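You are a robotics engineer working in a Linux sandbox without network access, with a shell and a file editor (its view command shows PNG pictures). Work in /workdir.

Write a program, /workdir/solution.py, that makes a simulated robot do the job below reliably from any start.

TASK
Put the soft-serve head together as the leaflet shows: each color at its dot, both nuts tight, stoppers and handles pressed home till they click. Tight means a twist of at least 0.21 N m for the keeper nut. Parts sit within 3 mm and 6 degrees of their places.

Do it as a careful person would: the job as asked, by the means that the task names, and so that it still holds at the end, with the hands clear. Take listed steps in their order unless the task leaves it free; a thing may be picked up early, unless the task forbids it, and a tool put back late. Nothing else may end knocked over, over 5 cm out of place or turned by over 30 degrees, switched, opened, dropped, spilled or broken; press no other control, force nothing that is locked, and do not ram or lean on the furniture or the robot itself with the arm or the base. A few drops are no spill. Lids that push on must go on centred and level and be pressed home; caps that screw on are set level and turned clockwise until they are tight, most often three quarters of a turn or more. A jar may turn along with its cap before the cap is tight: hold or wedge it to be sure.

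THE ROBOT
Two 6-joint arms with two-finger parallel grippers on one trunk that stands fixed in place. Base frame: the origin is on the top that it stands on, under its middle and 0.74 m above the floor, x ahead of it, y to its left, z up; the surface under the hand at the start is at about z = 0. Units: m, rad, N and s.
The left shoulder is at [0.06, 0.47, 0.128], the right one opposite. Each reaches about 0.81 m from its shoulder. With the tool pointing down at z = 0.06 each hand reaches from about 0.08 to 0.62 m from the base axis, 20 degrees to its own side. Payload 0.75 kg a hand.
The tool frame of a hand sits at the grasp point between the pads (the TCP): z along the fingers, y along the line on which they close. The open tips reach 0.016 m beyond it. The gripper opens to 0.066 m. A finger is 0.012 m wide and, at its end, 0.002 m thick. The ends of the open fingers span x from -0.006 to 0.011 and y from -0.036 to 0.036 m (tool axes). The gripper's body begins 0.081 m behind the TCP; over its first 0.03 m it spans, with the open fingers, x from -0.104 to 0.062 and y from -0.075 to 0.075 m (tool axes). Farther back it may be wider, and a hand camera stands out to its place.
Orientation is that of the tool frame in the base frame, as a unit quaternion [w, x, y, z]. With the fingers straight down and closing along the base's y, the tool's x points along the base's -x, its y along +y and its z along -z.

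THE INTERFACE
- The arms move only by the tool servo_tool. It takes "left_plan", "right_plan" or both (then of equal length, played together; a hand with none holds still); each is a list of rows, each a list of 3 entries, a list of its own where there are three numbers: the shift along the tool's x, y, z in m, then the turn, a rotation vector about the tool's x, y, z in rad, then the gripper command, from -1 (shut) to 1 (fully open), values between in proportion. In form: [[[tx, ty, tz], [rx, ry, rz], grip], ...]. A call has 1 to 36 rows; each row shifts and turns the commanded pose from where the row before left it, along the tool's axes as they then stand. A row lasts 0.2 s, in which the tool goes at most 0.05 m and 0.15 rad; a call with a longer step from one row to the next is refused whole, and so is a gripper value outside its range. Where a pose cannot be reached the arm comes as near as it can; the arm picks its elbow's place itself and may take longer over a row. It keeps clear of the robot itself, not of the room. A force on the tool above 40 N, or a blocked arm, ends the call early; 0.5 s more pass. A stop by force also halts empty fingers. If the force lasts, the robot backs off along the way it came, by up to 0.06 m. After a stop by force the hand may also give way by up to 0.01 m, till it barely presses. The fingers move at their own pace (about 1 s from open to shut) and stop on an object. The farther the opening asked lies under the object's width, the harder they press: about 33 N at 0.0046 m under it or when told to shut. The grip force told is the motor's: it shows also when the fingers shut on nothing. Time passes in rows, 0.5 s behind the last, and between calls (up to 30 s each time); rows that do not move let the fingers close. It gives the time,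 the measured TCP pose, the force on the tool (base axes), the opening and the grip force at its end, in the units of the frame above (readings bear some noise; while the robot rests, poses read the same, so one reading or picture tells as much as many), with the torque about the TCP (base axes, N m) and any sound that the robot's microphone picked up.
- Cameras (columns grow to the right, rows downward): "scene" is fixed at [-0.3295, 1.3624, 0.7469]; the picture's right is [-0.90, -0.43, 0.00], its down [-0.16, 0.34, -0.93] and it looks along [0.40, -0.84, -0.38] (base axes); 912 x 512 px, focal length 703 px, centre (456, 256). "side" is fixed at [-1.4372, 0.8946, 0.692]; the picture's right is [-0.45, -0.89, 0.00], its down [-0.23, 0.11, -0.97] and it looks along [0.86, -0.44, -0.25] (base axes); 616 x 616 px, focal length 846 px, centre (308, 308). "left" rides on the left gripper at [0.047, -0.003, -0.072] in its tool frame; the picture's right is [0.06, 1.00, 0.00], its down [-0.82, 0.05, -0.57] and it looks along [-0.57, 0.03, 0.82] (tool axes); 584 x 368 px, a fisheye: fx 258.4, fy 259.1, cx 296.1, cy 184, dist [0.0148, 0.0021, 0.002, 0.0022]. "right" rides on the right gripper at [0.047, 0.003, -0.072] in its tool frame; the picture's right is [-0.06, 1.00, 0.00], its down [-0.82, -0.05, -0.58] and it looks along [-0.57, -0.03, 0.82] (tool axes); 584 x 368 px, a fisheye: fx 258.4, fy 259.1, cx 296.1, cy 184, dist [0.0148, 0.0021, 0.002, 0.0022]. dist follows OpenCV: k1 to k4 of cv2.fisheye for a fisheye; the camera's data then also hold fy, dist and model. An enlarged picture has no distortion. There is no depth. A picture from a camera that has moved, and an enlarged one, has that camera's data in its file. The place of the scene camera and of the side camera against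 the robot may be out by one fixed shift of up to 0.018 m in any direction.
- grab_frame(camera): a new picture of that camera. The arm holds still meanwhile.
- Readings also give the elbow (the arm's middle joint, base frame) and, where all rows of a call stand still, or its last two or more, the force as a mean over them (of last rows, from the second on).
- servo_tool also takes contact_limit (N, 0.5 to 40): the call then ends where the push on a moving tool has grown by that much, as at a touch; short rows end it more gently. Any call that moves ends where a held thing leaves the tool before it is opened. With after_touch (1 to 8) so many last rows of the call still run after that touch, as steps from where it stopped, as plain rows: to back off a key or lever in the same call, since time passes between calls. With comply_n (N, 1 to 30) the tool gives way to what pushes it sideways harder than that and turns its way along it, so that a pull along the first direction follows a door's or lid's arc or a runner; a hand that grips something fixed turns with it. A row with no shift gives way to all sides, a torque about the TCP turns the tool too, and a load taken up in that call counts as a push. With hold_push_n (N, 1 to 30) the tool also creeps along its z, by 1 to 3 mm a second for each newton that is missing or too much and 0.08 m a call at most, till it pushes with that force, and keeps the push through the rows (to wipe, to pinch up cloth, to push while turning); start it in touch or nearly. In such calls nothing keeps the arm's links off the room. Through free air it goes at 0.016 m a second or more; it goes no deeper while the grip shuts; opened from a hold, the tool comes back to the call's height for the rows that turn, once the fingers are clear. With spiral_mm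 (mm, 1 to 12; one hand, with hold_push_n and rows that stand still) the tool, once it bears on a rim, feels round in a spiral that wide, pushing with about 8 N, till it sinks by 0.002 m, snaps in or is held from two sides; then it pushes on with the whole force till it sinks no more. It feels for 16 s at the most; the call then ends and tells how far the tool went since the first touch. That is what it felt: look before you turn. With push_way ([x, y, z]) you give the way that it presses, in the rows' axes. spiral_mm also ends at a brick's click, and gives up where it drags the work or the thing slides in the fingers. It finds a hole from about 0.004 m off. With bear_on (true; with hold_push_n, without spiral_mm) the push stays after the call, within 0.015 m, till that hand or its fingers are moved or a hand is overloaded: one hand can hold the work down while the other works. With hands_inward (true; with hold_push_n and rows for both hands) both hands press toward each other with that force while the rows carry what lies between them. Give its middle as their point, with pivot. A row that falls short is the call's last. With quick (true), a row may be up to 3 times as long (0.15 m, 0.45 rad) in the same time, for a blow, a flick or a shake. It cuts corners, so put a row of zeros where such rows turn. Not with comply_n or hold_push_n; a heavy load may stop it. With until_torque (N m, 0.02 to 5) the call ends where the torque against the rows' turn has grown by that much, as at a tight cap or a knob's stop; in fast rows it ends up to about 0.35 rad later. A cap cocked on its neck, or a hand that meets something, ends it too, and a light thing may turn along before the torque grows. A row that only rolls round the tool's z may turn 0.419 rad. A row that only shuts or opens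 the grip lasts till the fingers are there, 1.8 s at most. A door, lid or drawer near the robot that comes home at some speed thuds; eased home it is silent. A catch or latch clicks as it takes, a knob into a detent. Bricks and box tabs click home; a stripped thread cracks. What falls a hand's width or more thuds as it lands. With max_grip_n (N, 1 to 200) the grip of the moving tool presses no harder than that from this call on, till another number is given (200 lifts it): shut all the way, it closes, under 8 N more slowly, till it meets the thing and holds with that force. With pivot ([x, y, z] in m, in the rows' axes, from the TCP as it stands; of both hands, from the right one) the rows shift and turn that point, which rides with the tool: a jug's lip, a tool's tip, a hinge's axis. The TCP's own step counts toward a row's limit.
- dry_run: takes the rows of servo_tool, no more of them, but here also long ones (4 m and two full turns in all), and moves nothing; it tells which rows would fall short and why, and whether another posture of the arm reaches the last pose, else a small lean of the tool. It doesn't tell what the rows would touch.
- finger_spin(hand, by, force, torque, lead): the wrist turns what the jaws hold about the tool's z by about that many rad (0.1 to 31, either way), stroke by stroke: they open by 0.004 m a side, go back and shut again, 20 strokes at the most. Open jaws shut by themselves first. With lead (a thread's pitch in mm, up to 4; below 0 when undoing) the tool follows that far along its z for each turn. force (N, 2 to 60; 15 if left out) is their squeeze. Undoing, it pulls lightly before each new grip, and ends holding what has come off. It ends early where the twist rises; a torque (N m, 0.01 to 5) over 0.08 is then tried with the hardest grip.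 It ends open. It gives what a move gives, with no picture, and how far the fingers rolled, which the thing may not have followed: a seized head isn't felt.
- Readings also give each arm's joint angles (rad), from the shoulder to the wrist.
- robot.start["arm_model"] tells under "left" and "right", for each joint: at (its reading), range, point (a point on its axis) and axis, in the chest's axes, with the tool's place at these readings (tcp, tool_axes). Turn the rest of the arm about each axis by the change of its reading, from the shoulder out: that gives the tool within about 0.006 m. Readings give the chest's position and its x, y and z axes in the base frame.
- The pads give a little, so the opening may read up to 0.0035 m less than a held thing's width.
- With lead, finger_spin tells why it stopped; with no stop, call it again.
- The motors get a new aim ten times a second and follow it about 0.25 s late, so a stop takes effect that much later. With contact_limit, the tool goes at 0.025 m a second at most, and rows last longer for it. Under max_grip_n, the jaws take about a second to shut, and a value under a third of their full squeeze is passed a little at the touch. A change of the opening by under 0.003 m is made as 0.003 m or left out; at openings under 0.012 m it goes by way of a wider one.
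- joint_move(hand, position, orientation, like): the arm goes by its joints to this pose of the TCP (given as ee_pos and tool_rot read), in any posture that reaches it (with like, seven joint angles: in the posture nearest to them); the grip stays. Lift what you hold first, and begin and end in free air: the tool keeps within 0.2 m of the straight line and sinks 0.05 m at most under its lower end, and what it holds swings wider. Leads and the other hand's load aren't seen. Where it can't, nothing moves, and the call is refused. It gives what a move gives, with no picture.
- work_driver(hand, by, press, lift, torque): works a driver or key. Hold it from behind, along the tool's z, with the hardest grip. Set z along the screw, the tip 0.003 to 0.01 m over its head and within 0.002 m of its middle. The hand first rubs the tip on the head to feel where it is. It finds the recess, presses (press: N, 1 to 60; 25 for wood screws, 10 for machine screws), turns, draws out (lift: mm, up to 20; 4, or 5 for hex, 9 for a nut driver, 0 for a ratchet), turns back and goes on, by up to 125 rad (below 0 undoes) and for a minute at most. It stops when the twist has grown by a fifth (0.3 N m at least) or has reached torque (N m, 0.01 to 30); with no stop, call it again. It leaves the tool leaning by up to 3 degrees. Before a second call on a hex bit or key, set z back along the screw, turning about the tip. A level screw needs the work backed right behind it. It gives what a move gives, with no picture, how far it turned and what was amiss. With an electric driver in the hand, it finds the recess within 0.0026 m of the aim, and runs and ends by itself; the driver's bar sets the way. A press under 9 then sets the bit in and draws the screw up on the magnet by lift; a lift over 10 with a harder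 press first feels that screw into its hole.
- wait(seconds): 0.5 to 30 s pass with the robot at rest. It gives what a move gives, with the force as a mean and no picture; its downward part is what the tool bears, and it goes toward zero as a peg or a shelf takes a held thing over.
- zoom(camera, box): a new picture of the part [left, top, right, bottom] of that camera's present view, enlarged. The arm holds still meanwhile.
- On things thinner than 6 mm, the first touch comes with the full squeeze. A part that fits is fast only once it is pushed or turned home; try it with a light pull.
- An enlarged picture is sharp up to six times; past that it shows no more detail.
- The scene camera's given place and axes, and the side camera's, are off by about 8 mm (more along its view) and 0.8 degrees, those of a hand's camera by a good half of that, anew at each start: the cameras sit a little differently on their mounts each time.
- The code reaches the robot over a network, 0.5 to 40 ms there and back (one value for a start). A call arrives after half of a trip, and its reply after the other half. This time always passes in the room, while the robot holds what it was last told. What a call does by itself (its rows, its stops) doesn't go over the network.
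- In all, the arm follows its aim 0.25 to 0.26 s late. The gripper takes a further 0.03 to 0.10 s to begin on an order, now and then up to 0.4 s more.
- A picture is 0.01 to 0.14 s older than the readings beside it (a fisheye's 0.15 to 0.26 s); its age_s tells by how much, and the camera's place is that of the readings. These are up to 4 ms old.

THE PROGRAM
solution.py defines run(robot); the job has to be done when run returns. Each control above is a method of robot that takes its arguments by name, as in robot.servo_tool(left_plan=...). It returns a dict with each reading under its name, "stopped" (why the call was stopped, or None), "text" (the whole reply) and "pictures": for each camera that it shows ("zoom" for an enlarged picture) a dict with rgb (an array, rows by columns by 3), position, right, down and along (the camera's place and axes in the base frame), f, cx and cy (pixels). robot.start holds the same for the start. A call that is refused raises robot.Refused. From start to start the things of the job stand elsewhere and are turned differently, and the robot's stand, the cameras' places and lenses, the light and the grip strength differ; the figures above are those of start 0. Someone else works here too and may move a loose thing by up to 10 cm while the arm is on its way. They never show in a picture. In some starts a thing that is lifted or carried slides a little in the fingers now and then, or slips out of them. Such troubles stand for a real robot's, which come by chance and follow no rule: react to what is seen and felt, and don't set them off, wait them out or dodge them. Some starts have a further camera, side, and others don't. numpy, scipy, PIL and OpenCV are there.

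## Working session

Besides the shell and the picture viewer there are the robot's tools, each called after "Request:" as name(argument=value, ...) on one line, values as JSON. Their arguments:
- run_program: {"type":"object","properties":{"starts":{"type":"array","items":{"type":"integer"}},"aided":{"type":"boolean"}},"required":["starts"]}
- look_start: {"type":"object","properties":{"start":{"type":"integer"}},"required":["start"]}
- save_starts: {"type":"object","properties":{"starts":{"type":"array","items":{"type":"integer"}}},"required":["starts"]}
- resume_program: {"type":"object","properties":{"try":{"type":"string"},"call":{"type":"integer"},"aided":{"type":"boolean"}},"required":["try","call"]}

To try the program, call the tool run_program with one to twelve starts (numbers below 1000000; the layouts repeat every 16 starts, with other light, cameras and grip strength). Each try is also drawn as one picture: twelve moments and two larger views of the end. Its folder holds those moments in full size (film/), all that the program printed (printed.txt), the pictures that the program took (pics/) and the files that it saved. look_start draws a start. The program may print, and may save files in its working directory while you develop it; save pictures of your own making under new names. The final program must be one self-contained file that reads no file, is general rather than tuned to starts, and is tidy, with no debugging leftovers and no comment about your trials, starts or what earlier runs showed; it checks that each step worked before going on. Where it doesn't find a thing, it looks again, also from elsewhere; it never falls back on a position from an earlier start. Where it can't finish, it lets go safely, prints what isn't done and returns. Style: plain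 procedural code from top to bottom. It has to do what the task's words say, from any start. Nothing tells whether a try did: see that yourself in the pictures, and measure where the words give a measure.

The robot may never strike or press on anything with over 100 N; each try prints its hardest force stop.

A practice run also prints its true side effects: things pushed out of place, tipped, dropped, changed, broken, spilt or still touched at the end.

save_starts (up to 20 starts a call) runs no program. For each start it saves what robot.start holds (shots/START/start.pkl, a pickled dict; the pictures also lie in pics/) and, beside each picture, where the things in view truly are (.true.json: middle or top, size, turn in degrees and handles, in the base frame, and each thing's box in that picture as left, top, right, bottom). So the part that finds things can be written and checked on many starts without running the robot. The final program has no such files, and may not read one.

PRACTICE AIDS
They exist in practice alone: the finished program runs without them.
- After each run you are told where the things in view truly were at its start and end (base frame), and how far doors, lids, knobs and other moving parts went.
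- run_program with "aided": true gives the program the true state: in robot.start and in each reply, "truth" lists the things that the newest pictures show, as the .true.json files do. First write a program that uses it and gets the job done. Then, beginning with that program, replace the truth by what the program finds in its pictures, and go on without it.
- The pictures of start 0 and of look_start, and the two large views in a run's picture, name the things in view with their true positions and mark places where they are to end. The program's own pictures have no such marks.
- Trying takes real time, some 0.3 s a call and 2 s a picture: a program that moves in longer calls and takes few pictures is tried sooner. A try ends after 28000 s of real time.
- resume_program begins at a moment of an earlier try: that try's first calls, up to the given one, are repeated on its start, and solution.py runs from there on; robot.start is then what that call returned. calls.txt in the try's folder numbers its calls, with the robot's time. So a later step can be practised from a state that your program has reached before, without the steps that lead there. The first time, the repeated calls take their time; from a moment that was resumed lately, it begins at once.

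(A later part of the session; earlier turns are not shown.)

```bash
cd /workdir; cat src/40_measuring.py src/45_finding.py
```

```text
# ---------------------------------------------------------------- measuring parts

def blur(image, sigma):
    return cv2.GaussianBlur(image, (0, 0), sigma)


def tint_map(view, tint, scale):
    """How much each pixel looks like a tint; scale is the picture's pixels per millimetre."""
    rgb = view.smooth / (255 * arms[view.hand].grey)
    hue, saturation, value = cv2.split(cv2.cvtColor(rgb, cv2.COLOR_RGB2HSV))
    plain = np.clip(2.5 - saturation / 0.12, 0, 1)
    if tint in COLOURS:
        low, high, least, most = COLOURS[tint]
        hue = (hue + 90) % 360 - 90
        return (np.clip(np.minimum(hue - low, high - hue) / 5 + 0.5, 0, 1) * (value > 0.06)
                * np.clip(np.minimum(saturation - least, most - saturation) / 0.1 + 0.5, 0, 1))
    if tint == 'white':
        return np.clip(1.5 * np.log(rgb.min(2) + 0.1), -1.3, 0) + 1
    if tint in ('black', 'hole'):
        return np.maximum(-np.log(value + 0.02) - 0.6, 0)
    disc = cv2.getStructuringElement(cv2.MORPH_ELLIPSE, (2 * int(1.3 * scale + 1) + 1,) * 2)
    wire = np.minimum(3 * cv2.morphologyEx(np.log(rgb.min(2) + 0.1), cv2.MORPH_TOPHAT, disc), 1) * plain
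    if tint == 'wire':
        return blur(wire, 0.3 * scale) - 0.6 * blur(wire, 2 * scale)
    return np.minimum(4 * blur(wire, 1.5 * scale), 1)


def round_outline(kind, eye):
    """The edges of a round part that show from an eye in its frame: points, tangents, outward normals and bands."""
    z, r = profile_of(kind)
    tints = [corner[2] for corner in PROFILES[kind]]
    along = unit(np.stack([np.diff(r), np.diff(z)], 1))
    far, bearing = np.hypot(eye[0], eye[1]), np.arctan2(eye[1], eye[0])
    pieces = []

    def add(angle, radius, height, tangent, outward, band):
        out = np.stack([np.cos(bearing + angle), np.sin(bearing + angle), 0 * angle], 1)
        radius, lobe = np.reshape(radius, (-1, 1)), 8 * (bearing + angle[:, None])
        wave = 0.037 * (kind == 'nut') * (radius > 0.013)
        tangents = np.cross(Z, out) - 8 * wave * np.sin(lobe) * out if tangent is None else tangent[0] * out + tangent[1] * Z
        pieces.append(np.hstack([radius * (1 + wave * np.cos(lobe)) * out + np.reshape(height, (-1, 1)) * Z, tangents,
                                 outward[0] * out + outward[1] * Z, np.full((len(angle), 1), band)]))

    for k in range(1, len(z) - 1):
        angle = np.linspace(0, 2 * np.pi, int(r[k] * 4000), endpoint=False)
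        below, above = (along[j, 1] * (far * np.cos(angle) - r[k]) - along[j, 0] * (eye[2] - z[k]) > 0 for j in (k - 1, k))
        marked = tints[k] != tints[k - 1] or along[k] @ along[k - 1] < 0.5
        upper = TINT_RANK.index(tints[k]) >= TINT_RANK.index(tints[k - 1])
        add(angle[below & (~above | (marked and not upper))], r[k], z[k], None, along[k - 1], k - 1)
        add(angle[above & (~below | (marked and upper))], r[k], z[k], None, -along[k], k)
        cosine = (r[k] + along[k, 0] * (eye[2] - z[k]) / max(along[k, 1], 1e-6)) / far
        if abs(cosine) < 1 and along[k, 1] > 0.3:
            count = int((z[k + 1] - z[k]) / 0.0022)
            share, side = grid((np.arange(count) + 0.5) / max(count, 1), [-1, 1])
            add(side * np.arccos(cosine), r[k] + share * (r[k + 1] - r[k]), z[k] + share * (z[k + 1] - z[k]), along[k],
                along[k, ::-1] * [1, -1], k)
    edges = np.vstack(pieces)
    path = edges[:, :3] + np.geomspace(0.001, 0.07, 14)[:, None, None] * unit(eye - edges[:, :3])
    hidden = np.hypot(path[..., 0], path[..., 1]) < np.interp(path[..., 2], z, r, 0, 0) - 0.0002
    edges = edges[~hidden.any(0)]
    return edges[:, :3], edges[:, 3:6], edges[:, 6:9], edges[:, 9].astype(int)


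def eye_in(view, pose):
    return spot(inv(pose), view.camera[:3, 3])


def helix():
    """The middle line of a spring's wire."""
    turns = np.linspace(0, 5, 120)
    height = np.interp(turns, [0, 1, 4, 5], [0.0012, 0.00345, 0.02555, 0.0278])
    return np.stack([0.0098 * np.cos(2 * np.pi * turns), 0.0098 * np.sin(2 * np.pi * turns), height], 1)


def outline_likeness(views, part, near):
    """A function that tells how well the tints on either side of a part's outline suit a pose, for many shifts of it."""
    names = [part.colour if corner[2] == 'own' else corner[2] for corner in PROFILES[part.kind]]
    scales = [pixels_per_mm(view, near) for view in views]
    tints = [{name: blur(tint_map(view, name, scale), 0.6 * scale) for name in set(names) - {'metal', ''}}
             for view, scale in zip(views, scales)]

    def likeness(pose, shifts):
        total, centre = np.zeros(len(shifts)), spot(pose, length(part.kind) / 2 * Z)
        for view, scale, maps in zip(views, scales, tints):
            points, tangents, outward, bands = round_outline(part.kind, eye_in(view, pose))
            pixels, normals = edge_pixels(view, pose, points, tangents, outward)
            pixels = pixels + (project(view, centre + shifts) - project(view, centre))[:, None]
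            used = np.isin(np.take(names, bands), list(maps))
            for name in set(np.take(names, bands[used])):
                mine = used & (np.take(names, bands) == name)
                inside, outside = (sample(maps[name], pixels[:, mine] + way * scale * normals[mine]) for way in (-1.3, 1.3))
                suits = np.nan_to_num(np.clip(inside - outside, -0.2, 0.6) + 0.15 * np.minimum(inside, 1))
                total += suits.sum(1) * (3 if name == 'hole' else 1) / max(used.sum(), 20)
        return total / len(views)
    return likeness


def wire_likeness(views, near):
    """The same for a spring, from the bright line along its wire."""
    maps = [tint_map(view, 'wire', pixels_per_mm(view, near)) for view in views]

    def likeness(pose, shifts):
        points = place(pose, helix()) + shifts[:, None]
        return np.mean([sample(wire, project(view, points), 0.0).mean(1) for view, wire in zip(views, maps)], 0)
    return likeness


def climb(likeness, kind, pose, reach, swing, rounds=4, tries=10):
    """Tries random shifts and turns about the part's middle, ever smaller; gives the best likeness and its pose."""
    half = frame(at=length(kind) / 2 * Z)
    best = (-np.inf, pose)
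    for size in 0.6 ** np.arange(rounds):
        for rotvec in np.vstack([np.zeros(3), size * rng.normal(size=(tries, 3)) * swing]):
            turned = best[1] @ half @ frame(turn(rotvec)) @ inv(half)
            shifts = np.vstack([np.zeros(3), size * reach * rng.normal(size=(60, 3))])
            scores = likeness(turned, shifts)
            if scores.max() > best[0]:
                best = (scores.max(), shifted(turned, shifts[scores.argmax()]))
    return best


def resting_poses(kind):
    """The ways a round part can rest on a level top, each with its middle over the origin."""
    z, r = profile_of(kind)
    half = length(kind) / 2
    poses = [frame()] + [frame(about(X, np.pi), 2 * half * Z)] * (kind in ('nut', 'stopper', 'handle'))
    tilts = {'nut': (0.5, np.pi / 2), 'handle': (1.52,), 'spring': (0.3, np.pi / 2)}.get(kind, (np.pi / 2,))
    for tilt, yaw in zip(*grid(tilts, np.arange(0, 2 * np.pi, np.pi / 10))):
        rot = about(Z, yaw) @ about(Y, tilt)
        poses.append(frame(rot, -half * rot[:, 2] * [1, 1, 0] - np.min(z * np.cos(tilt) - r * np.sin(tilt)) * Z))
    return poses


def best_first(found):
    return sorted(found, key=lambda item: -item[0])


def rough_poses(likeness, kind, near):
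    """Resting poses near a place on the table or a board, each with its likeness; the first stands upright."""
    found = []
    for pose in resting_poses(kind):
        pose = shifted(pose, [near[0], near[1], 0.003])
        for reach, count, heights in ((0.0175, 8, (-0.003, 0.005)), (0.003, 5, (-0.002, 0, 0.002))):
            shifts = np.stack(grid(*[np.linspace(-reach, reach, count)] * 2, heights), 1)
            scores = likeness(pose, shifts)
            pose = shifted(pose, shifts[scores.argmax()])
        found.append((scores.max(), pose))
    return found


def fit_round(views, kind, pose, spread, reaches, around=()):
    """Fits a round part's outline, turning it about its middle; spread is in m and rad, the reaches in mm."""
    half = length(kind) / 2 * Z

    def outline(view, centred):
        points, tangents, outward, _ = round_outline(kind, eye_in(view, centred) + half)
        seen = in_sight(view.camera[:3, 3], place(centred, points - half), around)
        return points[seen] - half, tangents[seen], outward[seen]

    scale = np.mean([pixels_per_mm(view, spot(pose, half)) for view in views])
    reaches = [max(1.5, round(2 * reach * scale) / 2) for reach in reaches]
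    spins, free = ((0, 0.26, 0.52), 0.3) if kind == 'nut' else ((0,), 1e-4)
    centred, share = max((fit_outline(views, outline, pose @ upright(*half, spin), [spread[0]] * 3 + [spread[1]] * 2 + [free], reaches)
                          for spin in spins), key=lambda fit: fit[1])
    return centred @ frame(at=-half), share


def fit_spring(likeness, poses):
    """Fits the wire to rough poses of a spring, in which its turn about its own axis is unknown."""
    shifts = np.stack(grid(*[np.linspace(-0.0036, 0.0036, 7)] * 2, (-0.0015, 0, 0.0015)), 1)
    found = []
    for pose in poses:
        for spin in np.arange(0, 2 * np.pi, np.pi / 4):
            scores = likeness(pose @ frame(about(Z, spin)), shifts)
            found.append((scores.max(), shifted(pose @ frame(about(Z, spin)), shifts[scores.argmax()])))
    found = [climb(likeness, 'spring', pose, 0.001, [0.07, 0.07, 0.3]) for _, pose in best_first(found)[:8]]
    found += [climb(likeness, 'spring', best_first(found)[0][1] @ frame(about(Z, 2 * np.pi * part), 0.0074 * part * Z), 0.001, [0.07, 0.07, 0.3])
              for part in (-1, -0.5, -0.25, 0.25, 0.5, 1)]
    return climb(likeness, 'spring', best_first(found)[0][1], 0.0005, [0.03, 0.03, 0.2])


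def measure_round(views, part, near):
    """The likeness and pose of a round part that rests near a place."""
    likeness = outline_likeness(views, part, near)
    standing, *others = rough_poses(likeness, part.kind, near)
    poses = [pose for _, pose in [standing] + best_first(others)]
    if part.kind == 'spring':
        return fit_spring(wire_likeness(views, near), poses[:24])
    around = [solid for solid in fixed_solids() if gap(solid, near) < 0.08]
    found = []
    for pose, swing in zip(poses, (0, 0.15, 0.15, 0.15)):
        pose = climb(likeness, part.kind, pose, 0.002, [swing, swing, 0], rounds=5)[1]
        pose, share = fit_round(views, part.kind, pose, (0.004, 0.15), (2, 1.5, 1, 0.6, 0.5), around)
        found.append((likeness(pose, np.zeros((1, 3)))[0] + 0.4 * share + 0.03 * (pose[2, 2] > 0.997), pose))
    return best_first(found)[0]


def bar_outline(view, pose):
    """The top face of the bar, with its five holes."""
    pieces = [circle_outline([0, y, 0.008], 0.0072, 20) for y in BORES] + [circle_outline([0, y, 0.008], 0.0049, 14) for y in STUDS]
    for side in (1, -1):
        pieces += [line_outline([0.015 * side, -0.112, 0.008], [0.015 * side, 0.112, 0.008], side * X, 36),
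                   line_outline([-0.011, 0.112 * side, 0.008], [0.011, 0.112 * side, 0.008], side * Y, 6)]
    return np.concatenate(pieces, 1)


def fit_bar(views, pose, spread, reaches):
    scale = np.mean([pixels_per_mm(view, pose[:3, 3]) for view in views])
    return fit_outline(views, bar_outline, pose, spread, [max(1.5, round(2 * reach * scale) / 2) for reach in reaches])


# ---------------------------------------------------------------- finding things on the table

def open_pixels(view, solids):
    """Ones where a picture shows neither the fingers nor any of these solids."""
    clouds = [place(true_pose(view.hand, view.q), finger) for finger in finger_points(view.width - 0.006)]
    mask = np.ones(view.rgb.shape[:2], np.float32)
    for cloud in clouds + [skin(solid) for solid in solids + arm_solids(view.hand, view.q)[:1]]:
        cloud = cloud[(cloud - view.camera[:3, 3]) @ view.camera[:3, 2] > 0.02]
        if len(cloud) > 2:
            cv2.fillConvexPoly(mask, cv2.convexHull(project(view, cloud).astype(np.int32)), 0)
    return cv2.erode(mask, np.ones((3, 3)))


def flatten(view, image, height):
    """A picture laid out on the table's cells at a height."""
    corner = np.array([TABLE_X[0, 0], TABLE_Y[0, 0], height]) - view.camera[:3, 3]
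    lens = np.array([[view.f, 0, view.centre[0]], [0, view.f, view.centre[1]], [0, 0, 1]])
    to_pixels = lens @ view.camera[:3, :3].T @ np.stack([CELL * Y, CELL * X, corner], 1)
    return cv2.warpPerspective(image, to_pixels, TABLE_X.shape[::-1], flags=cv2.INTER_LINEAR | cv2.WARP_INVERSE_MAP)


def edge_directions(image):
    """The direction of edges, doubled so that it doesn't matter which side is the brighter."""
    down, across = np.gradient(image)
    return np.dstack([down ** 2 - across ** 2, 2 * down * across]) / (down ** 2 + across ** 2 + 0.04 ** 2)[..., None]


def table_map(views, tint, height, solids):
    """A tint, or the edges, for each cell of the table at a height: the mean of the pictures, and how well it was seen."""
    total, weights = 0, 0.03
    for view in views:
        coarse = np.dstack(np.meshgrid(*[np.linspace(0, len(view.rgb), 30)] * 2))
        steepness = cv2.resize(np.maximum(-rays(view, coarse)[..., 2], 0).astype(np.float32) ** 4, view.rgb.shape[1::-1])
        weight = flatten(view, steepness * open_pixels(view, solids), height)[..., None]
        if tint == 'edges':
            layers = edge_directions(np.log(flatten(view, view.smooth, height).mean(2) + 20))
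        else:
            layers = flatten(view, tint_map(view, tint, 0.8), height)[..., None]
        total, weights = total + weight * layers, weights + weight
    return total / weights, weights


def match(layers, template, size, widest_yaw, allowed=True):
    """The score and level pose at which template(u, v, yaw) suits a table map best."""
    a, b = np.meshgrid(*[np.arange(-int(size / CELL), int(size / CELL) + 1) * CELL] * 2, indexing='ij')

    def best_at(yaw):
        kernels = np.atleast_3d(template(a * np.cos(yaw) + b * np.sin(yaw), b * np.cos(yaw) - a * np.sin(yaw), yaw))
        score = sum(cv2.filter2D(layers[..., k], -1, kernels[..., k].astype(np.float32), borderType=cv2.BORDER_CONSTANT)
                    for k in range(layers.shape[2])) * allowed
        at = np.unravel_index(score.argmax(), score.shape)
        return score[at], yaw, upright(TABLE_X[at], TABLE_Y[at], 0, yaw)

    rough = best_first(map(best_at, np.arange(-widest_yaw, widest_yaw, 0.06)))[0][1]
    return best_first(map(best_at, rough + np.arange(-2, 3) * 0.015))[0][::2]


def contrast(inside, around):
    return inside / inside.sum() - (around & ~inside) / (around & ~inside).sum()


def find_fixtures(views):
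    """Finds the leaflet, by its lower edge, and the two boards."""
    solids = head_solids() + robot_solids()
    white, weights = table_map(views, 'white', 0.0, solids)
    white = np.clip(white - np.median(white[weights > 0.3]), -0.1, 1) * (weights > 0.06)
    score, pose = match(white, lambda u, v, yaw: contrast((np.abs(u - 0.01) < 0.01) & (np.abs(v) < 0.21), (np.abs(u) < 0.02) & (np.abs(v) < 0.245)),
                        0.25, 0.5, TABLE_X > world.head[0, 3] + 0.08)
    if score > 0.08:
        world.fixtures['leaflet'] = leaflet_solids(pose)
    world.dbg = [(score, pose)]
    green = table_map(views, 'green', BOARD_TOP, solids)[0]
    for hand, (half, _) in BOARDS.items():
        score, pose = match(green, lambda u, v, yaw: contrast((np.abs(u) < 0.085) & (np.abs(v) < half), (np.abs(u) < 0.1) & (np.abs(v) < half + 0.015)),
                            0.155, 0.8, SIDE[hand] * (TABLE_Y - world.head[1, 3]) > 0)
        if score > 0.4:
            world.fixtures[hand] = board_solids(hand, pose)
        world.dbg.append((score, pose))


def bar_template(u, v, yaw):
    """Edge directions along the bar's sides and round its holes."""
    sides = np.exp(-((np.abs(u) - 0.015) / CELL) ** 2) * (np.abs(v) < 0.11) - np.exp(-((np.abs(v) - 0.112) / CELL) ** 2) * (np.abs(u) < 0.012)
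    holes = sum(np.exp(-((np.hypot(u, v - y) - r) / CELL) ** 2 + 2j * np.arctan2(v - y, u))
                for y, r in zip(BORES + STUDS, (0.0072,) * 3 + (0.0049,) * 2))
    doubled = (sides / np.abs(sides).sum() + 2 * holes / np.abs(holes).sum()) * np.exp(2j * yaw) / 3
    return np.dstack([doubled.real, doubled.imag])


def bar_candidates(views):
    """Poses of the bar on its rest, on a board and on the table, the likeliest first."""
    solids = head_solids() + robot_solids() + world.fixtures.get('leaflet', [])
    found = []
    for height in (BAR_REST, 0.0):
        score, pose = match(table_map(views, 'edges', height + 0.008, solids)[0], bar_template, 0.12, np.pi / 2)
        found.append((score, shifted(pose, height * Z)))
    world.dbg += [f[0] for f in found]
    return [pose for _, pose in best_first(found)]


def candidates(views, part, count):
    """Places on the table that look like a round part, the likeliest first."""
    solids = head_solids() + robot_solids() + world.fixtures.get('leaflet', []) + loose_solids(part)
    size = {'valve': 0.008, 'handle': 0.01, 'spring': 0.007}.get(part.kind, 0.006)
    heights = {'valve': (0.068, 0.014), 'handle': (0.018, 0.06)}.get(part.kind, (0.016,))
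    found = []
    for height in heights:
        heat = table_map(views, part.colour, height, solids)[0][..., 0]
        if part.kind == 'nut':
            heat = cv2.morphologyEx(np.minimum(heat, 1), cv2.MORPH_OPEN, np.ones((7, 7)))
        heat = blur(heat, 0.8 * size / CELL)
        ring = [np.roll(heat, np.round(4 * size / CELL * np.array([np.cos(a), np.sin(a)])).astype(int), (0, 1)) for a in np.arange(12) * np.pi / 6]
        heat = heat - np.sort(ring, 0)[-5:].mean(0)
        for _ in range(count):
            at = np.unravel_index(heat.argmax(), heat.shape)
            found.append((heat[at] * (1 if height == heights[0] else 0.6), np.array([TABLE_X[at], TABLE_Y[at], height])))
            heat[np.hypot(TABLE_X - TABLE_X[at], TABLE_Y - TABLE_Y[at]) < 3.5 * size] = 0
    world.dbg += [round(float(f[0]), 2) for f in best_first(found)]
    return [near for score, near in best_first(found)[:count] if score > 0.03]
```

```bash
cd /workdir; cat src/50_looking.py src/60_planning.py; cat dev/harness.py dev/build.py dev/tools.py dev/layouts.py
```

```text
# ---------------------------------------------------------------- looking for parts

def nearer_hand(point):
    return 'left' if point[1] > 0 else 'right'


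def go_and_look(hand, points, distance, liking, but=None):
    """Takes a hand's camera to where it sees points unhidden; liking(ways from them to the camera) rates the places."""
    target = points.mean(0)
    scale, aside, lean, roll = grid((1, 1.3), np.arange(-np.pi, np.pi, np.pi / 8), (0.05, 0.25, 0.45, 0.65, 0.85), (0, -0.9, 0.9, -1.8, 1.8))
    poses = viewing_poses(target, scale * distance, heading_to(hand, target) + aside, lean, roll)
    q, eyes = joints_for(hand, poses), spot(poses, camera_mount(hand)[:3, 3])
    cost = 0.1 * np.abs(q - arms[hand].q).max(1) + 0.08 * np.abs(q[:, 3]) + 0.6 * scale - liking(unit(eyes - target))
    usable = np.flatnonzero((joint_room(q) > 0.08) & (q[:, 4] > 0.5))
    usable = usable[np.argsort(cost[usable])]
    solids = obstacles(hand, but)
    screens = [solid for solid in solids if gap(solid, target) < 0.25 and solid is not world.fixtures.get('unknown', [0])[0]]
    usable = usable[clearance(hand, q[usable] + arms[hand].errors[:6], carried_shape(hand), obstacles(hand)) > 0.025][:150]
    hidden = 1 - in_sight(eyes[usable, None], points[None], screens).mean(1)
    for k in usable[np.argsort(cost[usable] + 3 * hidden)][:5]:
        if find_route(hand, q[k]) is not None:
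            return travel(hand, q[k], rest=2)
    raise Setback('no place to look from')


def close_ups(hand, points, but=None):
    """Two enlarged pictures of some points, from well apart."""
    views, target = [], points.mean(0)

    def liking(ways):
        apart = [np.minimum(np.arccos(ways @ unit(view.camera[:3, 3] - target)), 0.85) for view in views]
        return 2 * sum(apart) - np.abs(np.arccos(ways[:, 2]) - 0.55)

    for _ in range(2):
        go_and_look(hand, points, 0.2 + np.ptp(points, axis=0).max() / 2, liking, but)
        views.append(snap_at(hand, points, 0.025))
    return views


def survey(hand, places):
    """Wide pictures of places on the table, from as nearly above as may be."""
    views = []
    for x, y in places:
        go_and_look(hand, np.array([[x, y, 0.01]]), 0.38, lambda ways: -1.5 * np.arccos(ways[:, 2]))
        views.append(snap(hand))
    return views


def survey_table():
    places = ((0.2, 0.02), (0.14, 0.24), (0.28, 0.42), (0.46, 0.42), (0.36, 0.24), (0.48, 0.17), (0.44, 0.0))
    return [view for hand in sorted(SIDE, key=lambda hand: arms[hand].parked) for view in survey(hand, np.array(places) * [1, SIDE[hand]])]


def around(near, kind):
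    """Points that mark out the room which a part may take up near a place."""
    reach = {'valve': 0.012, 'handle': 0.025}.get(kind, 0.013)
    points = near + reach * np.array([X, -X, Y, -Y])
    return np.vstack([points, near + [0, 0, {'valve': 0.06, 'handle': 0.02}.get(kind, 0.0)]]) if near[2] < 0.2 else points


def settled(kind, pose):
    """A pose, lifted or lowered onto the table or a board if it is within the measuring error of one."""
    z, r = (np.zeros(1), np.zeros(1)) if kind == 'bar' else profile_of(kind)
    lowest = pose[2, 3] + np.min(z * pose[2, 2] - r * np.hypot(*pose[:2, 2]))
    levels = np.array([0, BAR_REST] if kind == 'bar' else [0, BOARD_TOP]) - lowest
    lift = levels[np.abs(levels).argmin()]
    return shifted(pose, lift * Z) if abs(lift) < 0.0035 else pose


def examine(part, near):
    """Looks closely at a place (for the bar, a pose) and keeps the part's pose if it is there."""
    if part.kind == 'bar':
        views = close_ups(nearer_hand(near[:3, 3]), place(near, [[0, y, 0.01] for y in STUDS + BORES]), part)
        pose, score = fit_bar(views, near, [0.005] * 3 + [0.05] * 3, (4, 3, 2, 1.2, 0.8, 0.8))
    else:
        views = close_ups(nearer_hand(near), around(near, part.kind), part)
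        score, pose = measure_round(views, part, near)
    taken = any(other is not part and other.pose is not None and other.kind == part.kind
                and norm(middle(other) - spot(pose, length(part.kind) / 2 * Z)) < 0.013 for other in world.parts)
    log('examine', part.kind, part.colour, f'{score:.2f}', to_vector(pose), taken)
    if score < LEAST_LIKENESS[part.kind] or taken:
        return False
    part.pose, part.views = settled(part.kind, pose), views[-1:]
    return True


def search(part, views):
    """Examines the places where wide pictures seem to show a part, till it is found."""
    part.pose, world.dbg = None, []
    places = bar_candidates(views) if part.kind == 'bar' else candidates(views, part, 6)
    log('candidates', part.kind, world.dbg[:6])
    for near in places:
        key = (part.kind, part.colour, near[:3, 3] if part.kind == 'bar' else near)
        if not any(key[:2] == seen[:2] and norm(key[2] - seen[2]) < 0.012 for seen in world.empty):
            try:
                if examine(part, near):
                    return True
            except Setback as setback:
                log('   ', setback)
            world.empty.append(key)
    return False


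def read_dots():
    """The colour of the dot under each bore."""
    dots = place(world.head, [[-0.029, y, 0.0887] for y in BORES])
    scores = np.zeros((3, 3))
    for hand in sorted(SIDE, key=lambda hand: arms[hand].parked):
        go_and_look(hand, dots, 0.24, lambda ways: 2 * np.minimum(-ways @ world.head[:3, 0], 0.6))
        view = snap_at(hand, dots, 0.02)
        scale = pixels_per_mm(view, dots[1])
        scores += [sample(blur(tint_map(view, colour, scale), scale), project(view, dots)[None], 0.0)[0] for colour in FLAVOURS]
        order = max(permutations(range(3)), key=lambda order: scores[order, range(3)].sum())
        log('dots', scores.round(2).tolist())
        if np.sort(scores[order, range(3)])[1] > 0.5:
            return [FLAVOURS[k] for k in order]
    raise Setback('the dots cannot be read')


# ---------------------------------------------------------------- choosing grasps

def grasps_of(kind):
    """Ways to hold a part: the tool's pose in the part's frame, the width, and a cost.

    The angle between the fingers and the part's axis is positive where the camera is on the side of its foot.
    """
    found = []
    for angle, tip in zip(*grid(np.radians(GRASP_ANGLES[kind]), (0.005, 0.009, 0.014))):
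        height = GRASP_HEIGHT[kind]
        width = 0.03 if kind == 'bar' else 2 * np.interp(height, *profile_of(kind)) + 0.001 * (kind == 'nut')
        found.append((hand_pose(height * Z, 0, angle) @ frame(at=(-0.003, 0, tip - 0.016)), width, 25 * (0.014 - tip)))
    if kind in ('spring', 'stopper', 'nut'):
        for angle in (-np.pi / 2, np.pi / 2):
            pose = frame(about(X, angle), length(kind) / 2 * Z) @ frame(at=(-0.003, 0, -0.011))
            found.append((pose, length(kind), 1.5))
    return [SimpleNamespace(pose=pose, width=width, cost=cost) for pose, width, cost in found]


def spins_for(kind, pose, grasp):
    """Turns about a part's own axis at which a grasp is worth trying."""
    if kind == 'bar':
        return np.array([-np.pi / 2, np.pi / 2])
    if abs(pose[2, 2]) > 0.6:
        return np.arange(0, 2 * np.pi, np.pi / 18)
    down, fingers = -pose[2, :3], grasp.pose[:3, 2]
    straight_down = np.arctan2(down[1], down[0]) - np.arctan2(fingers[1], fingers[0])
    return straight_down + (np.array([0, -0.2, 0.2]) if abs(grasp.pose[2, 1]) < 0.5 else np.arange(-0.75, 0.8, 0.25))


def postures(hand, kind, poses, grasp, solids, rise, spare=0.005):
    """For each of a part's poses, the cost and tool pose of the best way to have it in a grasp, coming from above."""
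    spins = [spins_for(kind, pose, grasp) for pose in poses]
    owner = np.repeat(np.arange(len(poses)), [len(spin) for spin in spins])
    tools = np.array(poses)[owner] @ frame(about(Z, np.concatenate(spins))) @ grasp.pose
    lean = np.arccos(np.clip(-tools[:, 2, 2], -1, 1))
    q = joints_for(hand, tools)
    room = np.minimum(joint_room(q), joint_room(joints_for(hand, shifted(tools, rise * Z))))
    cost = np.full(len(tools), np.inf)
    good = np.flatnonzero((lean < 1.15) & (room > 0))
    if len(good):
        clear = clearance(hand, q[good] + arms[hand].errors[:6], hand_balls(grasp.width + 2 * spare), solids)
        cost[good] = (0.5 * lean[good] ** 2 + 2 * np.maximum(0.3 - room[good], 0) + 0.15 * np.abs(q[good, 3])
                      + 0.7 * np.maximum(0.8 - q[good, 4], 0) + np.where(clear > 0.001, 200 * np.maximum(0.005 - clear, 0), np.inf))
    best = [np.flatnonzero(owner == k)[cost[owner == k].argmin()] for k in range(len(poses))]
    return cost[best], tools[best]


def resting_places(part):
    """Poses in which a part may be laid down for a new grasp."""
    spots = np.stack(grid(np.arange(0.1, 0.52, 0.02), np.arange(-0.5, 0.51, 0.02), [0.01]), 1)
    free = np.min([gap(solid, spots) for solid in obstacles('left', part)], 0)
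    free[np.hypot(spots[:, 0] - 0.06, np.abs(spots[:, 1]) - 0.47) < 0.2] = 0
    chosen = []
    while free.max() > length(part.kind) / 2 + 0.02 and len(chosen) < 14:
        chosen.append((spots[free.argmax()] * [1, 1, 0], 20 * max(0.06 - free.max(), 0)))
        free[norm(spots - spots[free.argmax()], axis=1) < 0.1] = 0
    poses = [pose for pose in resting_poses(part.kind) if abs(pose[2, 2]) < 0.1][::2] + [frame()] * (part.kind in ('nut', 'spring'))
    return [shifted(pose, at) for at, _ in chosen for pose in poses], np.repeat([cost for _, cost in chosen], len(poses))


def either_way(part, pose):
    """A spring is the same either way up."""
    return [pose] + [pose @ frame(about(X, np.pi), length('spring') * Z)] * (part.kind == 'spring')


def plan_move(part, goal):
    """The cheapest next move that brings a part to its goal: straight there, or to a resting place for a new grasp."""
    solids = {hand: obstacles(hand, part) for hand in SIDE}
    options = []
    for hand, grasp in product(SIDE, grasps_of(part.kind)):
        starts = either_way(part, part.pose)
        costs, tools = postures(hand, part.kind, starts, grasp, solids[hand], LIFT[part.kind])
        costs += [2 * sum(hand == tried and norm(pose - tool) < 0.3 for tried, pose in part.failed) for tool in tools]
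        end = postures(hand, part.kind, [goal.pose], grasp, solids[hand], goal.rise, 0.003)[0][0] if hand in goal.hands else np.inf
        end += goal.liking(grasp)
        options.append(SimpleNamespace(hand=hand, grasp=grasp, start=starts[costs.argmin()], tool=tools[costs.argmin()],
                                       pick=costs.min() + grasp.cost, end=end, rest=None))
    best = min(options, key=lambda option: option.pick + option.end)
    best.cost = best.pick + best.end
    places, place_costs = resting_places(part) if best.cost > 2.0 and part.kind != 'bar' else ([], [])
    if len(places):
        there = lambda option: postures(option.hand, part.kind, places, option.grasp, solids[option.hand], 0.04)[0]
        enders, pickers = (sorted(options, key=key)[:12] for key in (lambda o: o.end + o.grasp.cost, lambda o: o.pick))
        onward = np.min([there(option) + option.grasp.cost + option.end for option in enders], 0)
        for option in pickers:
            costs = option.pick + there(option) + place_costs + np.minimum(onward, 9) + 0.3
            if costs.min() < best.cost:
                best = SimpleNamespace(**{**vars(option), 'cost': costs.min(), 'rest': places[costs.argmin()]})
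    if not np.isfinite(best.cost):
        raise Setback('no grasp can be found')
    return best


# ======== DEV HARNESS ========
import pickle, time, os, traceback
np.set_printoptions(precision=4, suppress=True, linewidth=200)
DEV = SimpleNamespace(n=0, truth=None, t0=time.time(), tag='', calls=0)
def log(*a):
    with open('log.txt','a') as f: f.write(' '.join(str(x) for x in a)+'\n')
def extra(r):
    skip=('time_s','ee_pos','tool_rot','contact_force','wrist_torque','width','gripper_force','joint angles','elbow','chest','joints allow','mean force','head pan')
    return ' | '.join(l for l in r['text'].split('\n') if not any(k in l.split(':')[0] for k in skip))
class Proxy:
    def __init__(s, robot): s._r=robot; s.start=robot.start; s.Refused=robot.Refused; DEV.truth=robot.start.get('truth')
    def __getattr__(s, name):
        def call(**kw):
            r=getattr(s._r,name)(**kw)
            if r.get('truth'): DEV.truth=r['truth']
            if name not in('zoom','grab_frame','dry_run'):
                DEV.calls+=1
                e=extra(r)
                if e or r['stopped']: log(f"   [call {DEV.calls} t={r['time_s']}] {r['stopped']} :: {e}"[:420])
            return r
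        return call
_snap=snap
def snap(hand, box=WIDE):
    v=_snap(hand,box); os.makedirs('v',exist_ok=True); v.n=DEV.n; DEV.n+=1
    d={k:x for k,x in vars(v).items() if k not in('smooth','rgb')}
    d.update(png=cv2.imencode('.jpg',v.rgb[...,::-1],[cv2.IMWRITE_JPEG_QUALITY,98,cv2.IMWRITE_JPEG_SAMPLING_FACTOR,cv2.IMWRITE_JPEG_SAMPLING_FACTOR_444])[1],truth=DEV.truth,tag=DEV.tag,call=DEV.calls,tool=tool(hand),head=world.head,held=getattr(arms[hand],'held',None))
    pickle.dump(d,open(f'v/{v.n:04d}.pkl','wb')); return v
def save_state(name='state'):
    pickle.dump((arms,{k:v for k,v in vars(world).items() if k not in('robot',)},DEV.calls),open(name+'.pkl','wb'))
def load_state(path,robot=None):
    a,w,DEV.calls=pickle.load(open(path,'rb')); arms.clear(); arms.update(a); vars(world).update(w); world.robot=robot
def load_view(path):
    d=pickle.load(open(path,'rb')); v=SimpleNamespace(**d); v.rgb=np.ascontiguousarray(cv2.imdecode(v.png,1)[...,::-1]); v.smooth=cv2.GaussianBlur(v.rgb.astype(np.float32),(0,0),0.8); return v
import sys,glob
s=''.join(open(f).read() for f in sorted(glob.glob('/workdir/src/*.py')))
h=open('/workdir/dev/harness.py').read()
open('/workdir/dev/sol.py','w').write(s+h)
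if len(sys.argv)>1: s+=h+'\n\n'+open(sys.argv[1]).read()
open('/workdir/solution.py','w').write(s); compile(s,'solution.py','exec'); print(s.count('\n'),'lines')
import sys,glob; sys.path.insert(0,'/workdir/dev')
from sol import *
from sheet import sheet
def rundir(run,start=None): return sorted(glob.glob(f'/workdir/runs/{int(run):03d}_start{"*" if start is None else start}'))[0]
def views(run,start=None,idx=None):
    fs=sorted(glob.glob(rundir(run,start)+'/v/*.pkl'))
    return [load_view(f) for i,f in enumerate(fs) if idx is None or i in idx]
def show(ims,cols,size,labels=None): sheet([np.ascontiguousarray(i[...,::-1]) for i in ims],cols,size,'/workdir/view/a.png',labels)
if __name__=='__main__':
    V=views(sys.argv[1],sys.argv[2],set(eval(sys.argv[3])))
    show([v.rgb for v in V],int(sys.argv[4]),int(sys.argv[5]),[f'{v.n} {str(v.tag)[:22]}' for v in V])
import glob,json,pickle,numpy as np
def layout(s):
    T={}
    for f in glob.glob(f'/workdir/shots/{s}/*.true.json')+glob.glob(f'/workdir/shots/{s}/pics/*.true.json'):
        d=json.load(open(f)); d=d if isinstance(d,list) else d.get('things',d)
        for t in d: T[(t['name'],tuple(t['centre']))]=t
    return [T[k] for k in sorted(T)]
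if __name__=='__main__':
    for s in range(16):
        print(s,end=': ')
        for t in layout(s):
            n=t['name'].split(); n=n[0][0]+n[-1][:3] if 'draw' in t['name'] else n[-1][:3]
            if n in('res','boa','lea') or n[1:]=='val': continue
            c=t['centre']; print(f"{n}({c[0]*1000:.0f},{c[1]*1000:.0f},{c[2]*1000:.0f}|{t.get('tilt_deg',t.get('tilt',0)):.0f})",end=' ')
        print()
```

```bash
cd /workdir; cat dev/tfit.py dev/tfind.py exp/collect.py; python3 dev/layouts.py | cut -c1-420
```

```text
from tools import *
import time
from layouts import layout
COL={'chocolate':'brown','twist':'blue','vanilla':'yellow','prime':'red','keeper':'black','return':'coil'}
def mkpart(name): w=name.split(); return SimpleNamespace(kind=w[-1],colour=COL[w[0]],pose=None)
def dataset(s):
    run=7 if s==8 else 8
    load_state(rundir(run,s)+'/state.pkl'); V=views(run,s)
    if s==6: V=[v for v in V if v.hand=='left']
    for v in V: v.camera=camera_of(v)
    for hand in SIDE:
        S=[v for v in V if v.hand==hand and v.tag=='cal']
        if not S: continue
        px=np.concatenate([v.smooth[:300:6,::6].reshape(-1,3) for v in S]); px=px[(px.min(1)>60)&(px.max(1)<235)&(px.min(1)>.7*px.max(1))]
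        arms[hand].grey=np.median(px/px.mean(1,keepdims=True),0)
    G={}
    for v in V:
        if isinstance(v.tag,tuple): G.setdefault((v.tag[0],tuple(v.tag[1])),[]).append(v)
    return V,G
def draw(v,kind,pose):
    im=v.rgb.copy()
    P=helix() if kind=='spring' else bar_outline(v,pose)[0] if kind=='bar' else round_outline(kind,eye_in(v,pose))[0]
    for p in project(v,place(pose,P)): cv2.circle(im,tuple(np.round(p*8).astype(int).tolist()),14,(255,0,255),-1,cv2.LINE_AA,3)
    return im
if __name__=='__main__':
  ims=[];lab=[];L={}
  for s in eval(sys.argv[1]):
    E=[];V,G=dataset(s); T={(t['name'],tuple(t['centre'])):t for t in layout(s)}
    for (name,c),vs in G.items():
        part=mkpart(name); c=np.array(c)
        if part.kind not in sys.argv[2]: continue
        t0=time.time(); l,part.pose=measure_round(vs,part,c); share=0
        tilt=np.degrees(np.arccos(part.pose[2,2]))
        E.append((middle(part)-c)*1000)
        if sys.argv[3:] or abs(tilt-T.get((name,tuple(c)),{}).get('tilt',tilt))>2.5 and abs(180-tilt-T.get((name,tuple(c)),{}).get('tilt',tilt))>2.5 or abs(E[-1][2])>1.5: print(s,name[:8],part.kind,c,'err',((middle(part)-c)*1000).round(1),f"tilt {tilt:.1f}/{T.get((name,tuple(c)),{}).get('tilt')} like {l:.2f} share {share:.2f} t {time.time()-t0:.1f}")
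        L.setdefault(part.kind+part.colour,[]).append(l)
        for v in vs: ims.append(draw(v,part.kind,part.pose)); lab.append(f'{s} {l:.2f} {share:.2f}')
    if E: print(s,'mean',np.mean(E,0).round(1),'std',np.std(E,0).round(1))
  for k in L: print(k,np.percentile(L[k],[0,50,100]))
  show(ims[:40],8,240,lab)
from tfit import *
def allparts():
    return [SimpleNamespace(kind=k,colour=c,pose=None) for k,cs in (('bar',['metal']),('valve',['brown','blue','yellow']),('handle',['brown','blue','yellow']),('stopper',['red']*2),('nut',['black']*2),('spring',['coil']*3)) for c in cs]
if __name__=='__main__':
  L={}
  for s in eval(sys.argv[1]):
    V,G=dataset(s); S=[v for v in V if v.tag=='survey']; T={(t['name'],tuple(t['centre'])):t for v in V for t in v.truth}
    world.fixtures={}; world.parts=allparts(); t0=time.time()
    find_fixtures(S)
    if sys.argv[2:]: print(s,'fix',[(round(float(sc),2),(p[:2,3]*1000).round().tolist(),round(np.degrees(to_vector(p)[5]))) for sc,p in world.dbg],[(t['centre'][:2],t['yaw']+90) for t in {t['name']:t for t in T.values()}.values() if 'board' in t['name'] or 'leaf' in t['name']])
    for part in world.parts:
        world.dbg=[]
        c=[t for t in T.values() if t['name'].endswith(part.kind) and not t.get('used') and (part.kind=='bar' or COL[t['name'].split()[0]]==part.colour)]
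        if part.kind=='bar':
            part.pose=bar_candidates(S)[0]; vs=[vs for k,vs in G.items() if 'bar' in k[0]]
            if vs:
                p,share=fit_bar(vs[0],part.pose,[.005]*3+[.05]*3,(3,2,1.2,.8,.8)); sys.argv[2:] and print('   bar',np.round(world.dbg,2),(middle(part)-c[0]['centre']).round(4),to_vector(inv(part.pose)@p),round(share,2)); part.pose=p
            continue
        C=candidates(S,part,4)
        hit=[(i,t) for i,n in enumerate(C) for t in c if norm(n[:2]-t['centre'][:2])<.022]
        if not hit: print('   ',part.kind,part.colour,'NONE',world.dbg,C,[t['centre'] for t in c]); continue
        i,t=hit[0]; t['used']=1; vs=G.get((t['name'],tuple(t['centre'])))
        if i: print('   ',part.kind,part.colour,'rank',i,world.dbg,C[0])
        if not vs: continue
        sc,part.pose=measure_round(vs,part,C[i]); e=(middle(part)-t['centre'])*1000; tilt=np.degrees(np.arccos(part.pose[2,2])); L.setdefault(part.kind,[]).append(sc)
        if norm(e[:2])>10 or abs(e[2])>2 or abs(tilt-t['tilt'])>4 and not(part.kind=='spring' and abs(180-tilt-t['tilt'])<4) or sys.argv[2:]: print('   ',part.kind,part.colour,len(vs),f'{sc:.2f}',t['centre'],e.round(),f"{tilt:.0f}/{t['tilt']}",(C[i]-t['centre']).round(3))
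    print('  done',s,round(time.time()-t0))
  for k in L: print(k,np.percentile(L[k],[0,10,50,100]))
def run(robot):
    T0=robot.start['truth']
    begin(Proxy(robot))
    park('left'); 
    for hand in ('right','left'):
        DEV.tag='cal'; print(hand,learn_arm(hand),len(world.sightings)); park(hand)
    print('head',to_vector(world.head))
    save_state()
    for hand in SIDE:
        s=SIDE[hand]; DEV.tag='survey'
        for x,y in ((0.42,0.42),(0.44,0.18),(0.24,0.28),(0.17,0.08)):
            t=np.array([x,y*s,0]); P=viewing_poses(t,0.40,heading_to(hand,t),np.arange(0,.5,.05),0); q=joints_for(hand,P); ok=np.flatnonzero(joint_room(q)>0.05)
            swing(hand,[q[ok[0]]],rest=2); snap(hand)
        for t in T0:
            c=np.array(t['centre'])
            if any(k in t['name'] for k in ('board','rest','leaflet')) or (c[1]>-0.0)!=(s>0): continue
            DEV.tag=t['name']; DEV.target=t
            for aside in (0.9,-0.9):
                lean,roll,dist=grid(np.arange(.3,.7,.1),[0,.5,-.5],[.27,.30,.34])
                P=viewing_poses(c,dist,heading_to(hand,c)+aside,lean,roll-aside*0); q=joints_for(hand,P)
                low=place(P,[[0,0,.016],[-.12,0,-.11],[.06,0,-.07],[0,.08,-.065],[0,-.08,-.065]])
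                ok=np.flatnonzero((joint_room(q)>0.05)&(low[...,2].min(1)>.19)&(low[...,0].max(1)<.5))
                if len(ok):
                    swing(hand,[q[ok[0]]],rest=2); DEV.tag=(t['name'],t['centre']); snap_at(hand,c[None],max(t['size'])/2+.025)
        park(hand)
0: chan(447,-299,12|87) bar(230,8,18|0) nut(278,-269,18|0) nut(413,-392,10|0) sto(212,-120,9|90) sto(271,-222,17|90) spr(74,112,15|0) spr(240,253,15|0) spr(466,158,15|0) than(331,-457,12|87) vhan(292,-173,20|87) 
1: chan(443,-242,20|87) bar(190,145,18|0) nut(216,-260,10|0) nut(342,-225,18|0) sto(234,-22,9|90) sto(244,-189,9|90) spr(112,265,15|0) spr(179,292,15|0) spr(448,66,15|0) than(521,-280,12|87) vhan(389,-54,12|87) 
2: chan(332,-225,42|0) bar(175,29,18|0) nut(115,-229,10|0) nut(342,-378,10|0) sto(85,-91,9|90) sto(152,-132,9|90) spr(153,201,15|0) spr(165,247,15|0) spr(215,447,15|0) than(239,-404,12|87) vhan(291,-192,20|87) 
3: chan(376,-310,20|87) bar(184,40,18|0) nut(128,-212,10|0) nut(258,-302,10|0) sto(210,-203,9|90) sto(220,-137,9|90) spr(249,70,15|0) spr(282,-72,17|15) spr(289,412,15|0) than(427,-402,19|85) vhan(362,-176,12|87) 
4: chan(468,-123,12|87) bar(211,41,18|0) nut(226,-383,18|0) nut(227,-331,18|0) sto(191,-238,17|90) sto(240,-113,9|90) spr(305,427,15|0) spr(421,175,15|0) spr(462,-37,15|0) than(294,-310,20|87) vhan(274,-229,20|87) 
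5: chan(398,-231,20|87) bar(182,69,18|0) nut(87,-264,10|0) nut(350,-274,18|0) sto(304,-227,17|90) sto(367,-59,9|90) spr(110,296,15|0) spr(272,138,15|0) spr(331,557,15|0) than(387,-327,16|97) vhan(402,-138,20|87) 
6: chan(363,-185,42|0) bar(145,-5,18|0) nut(53,-171,10|0) nut(407,-355,10|0) sto(119,-178,9|90) sto(184,-220,9|90) spr(234,-29,17|18) spr(247,244,11|90) spr(405,203,15|0) than(362,-245,42|0) vhan(363,-125,42|0) 
7: chan(472,-211,12|87) bar(185,-22,18|0) nut(244,-388,18|0) nut(300,-358,18|0) sto(290,-152,9|90) sto(308,-266,17|90) spr(188,256,23|0) spr(211,122,15|0) spr(391,188,15|0) than(327,-415,16|96) vhan(400,-216,19|85) 
8: chan(350,-370,20|87) bar(170,-70,18|0) nut(30,-257,10|0) nut(130,-277,14|90) sto(90,-165,9|90) sto(177,-237,9|90) spr(67,-102,15|0) spr(214,31,11|90) spr(342,110,15|0) than(382,-432,20|87) vhan(299,-197,14|91) 
9: chan(339,-352,20|87) bar(194,-95,18|0) nut(124,-310,10|0) nut(274,-326,18|0) sto(233,-269,9|90) sto(277,-184,9|90) spr(286,140,23|0) spr(422,345,15|0) spr(497,264,15|0) than(430,-395,20|87) vhan(446,-301,19|85) 
10: chan(383,-330,15|96) bar(138,-47,18|0) nut(266,-371,18|0) nut(281,-496,13|31) sto(167,-287,9|90) sto(232,-318,17|90) spr(211,-61,11|90) spr(233,220,23|0) spr(390,137,15|0) than(319,-425,20|87) vhan(281,-250,18|102) 
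11: chan(409,-161,12|87) bar(158,-15,18|0) nut(242,-398,18|0) nut(267,-340,18|0) sto(221,-240,17|90) sto(266,-156,9|90) spr(162,272,11|90) spr(267,163,11|90) spr(421,47,15|0) than(414,-360,12|87) vhan(347,-149,12|87) 
12: chan(435,-388,17|100) bar(246,-38,18|0) nut(265,-449,18|0) nut(355,-375,18|0) sto(247,-282,12|100) sto(279,-328,17|90) spr(155,39,15|0) spr(241,113,15|0) spr(362,278,11|90) than(502,-510,12|87) vhan(446,-263,12|87) 
13: chan(440,-220,19|85) bar(189,63,18|0) nut(220,-127,10|0) nut(381,-262,18|0) sto(284,-135,17|90) sto(312,-199,29|0) spr(176,224,15|0) spr(270,174,11|90) spr(328,454,11|90) than(443,-363,12|87) vhan(414,-119,17|77) 
14: chan(410,-327,20|87) bar(202,-4,18|0) nut(155,-305,10|0) nut(310,-299,18|0) sto(89,-136,9|90) sto(197,-168,9|90) spr(96,109,15|0) spr(190,310,15|0) spr(458,192,15|0) than(365,-389,19|85) vhan(323,-143,13|91) 
15: chan(563,-228,12|87) bar(233,5,18|0) nut(362,-458,10|0) nut(400,-395,10|0) sto(304,-236,29|0) sto(346,-174,17|90) spr(175,112,15|0) spr(182,280,11|90) spr(190,406,15|0) than(406,-301,42|0) vhan(487,-213,12|87) 
```

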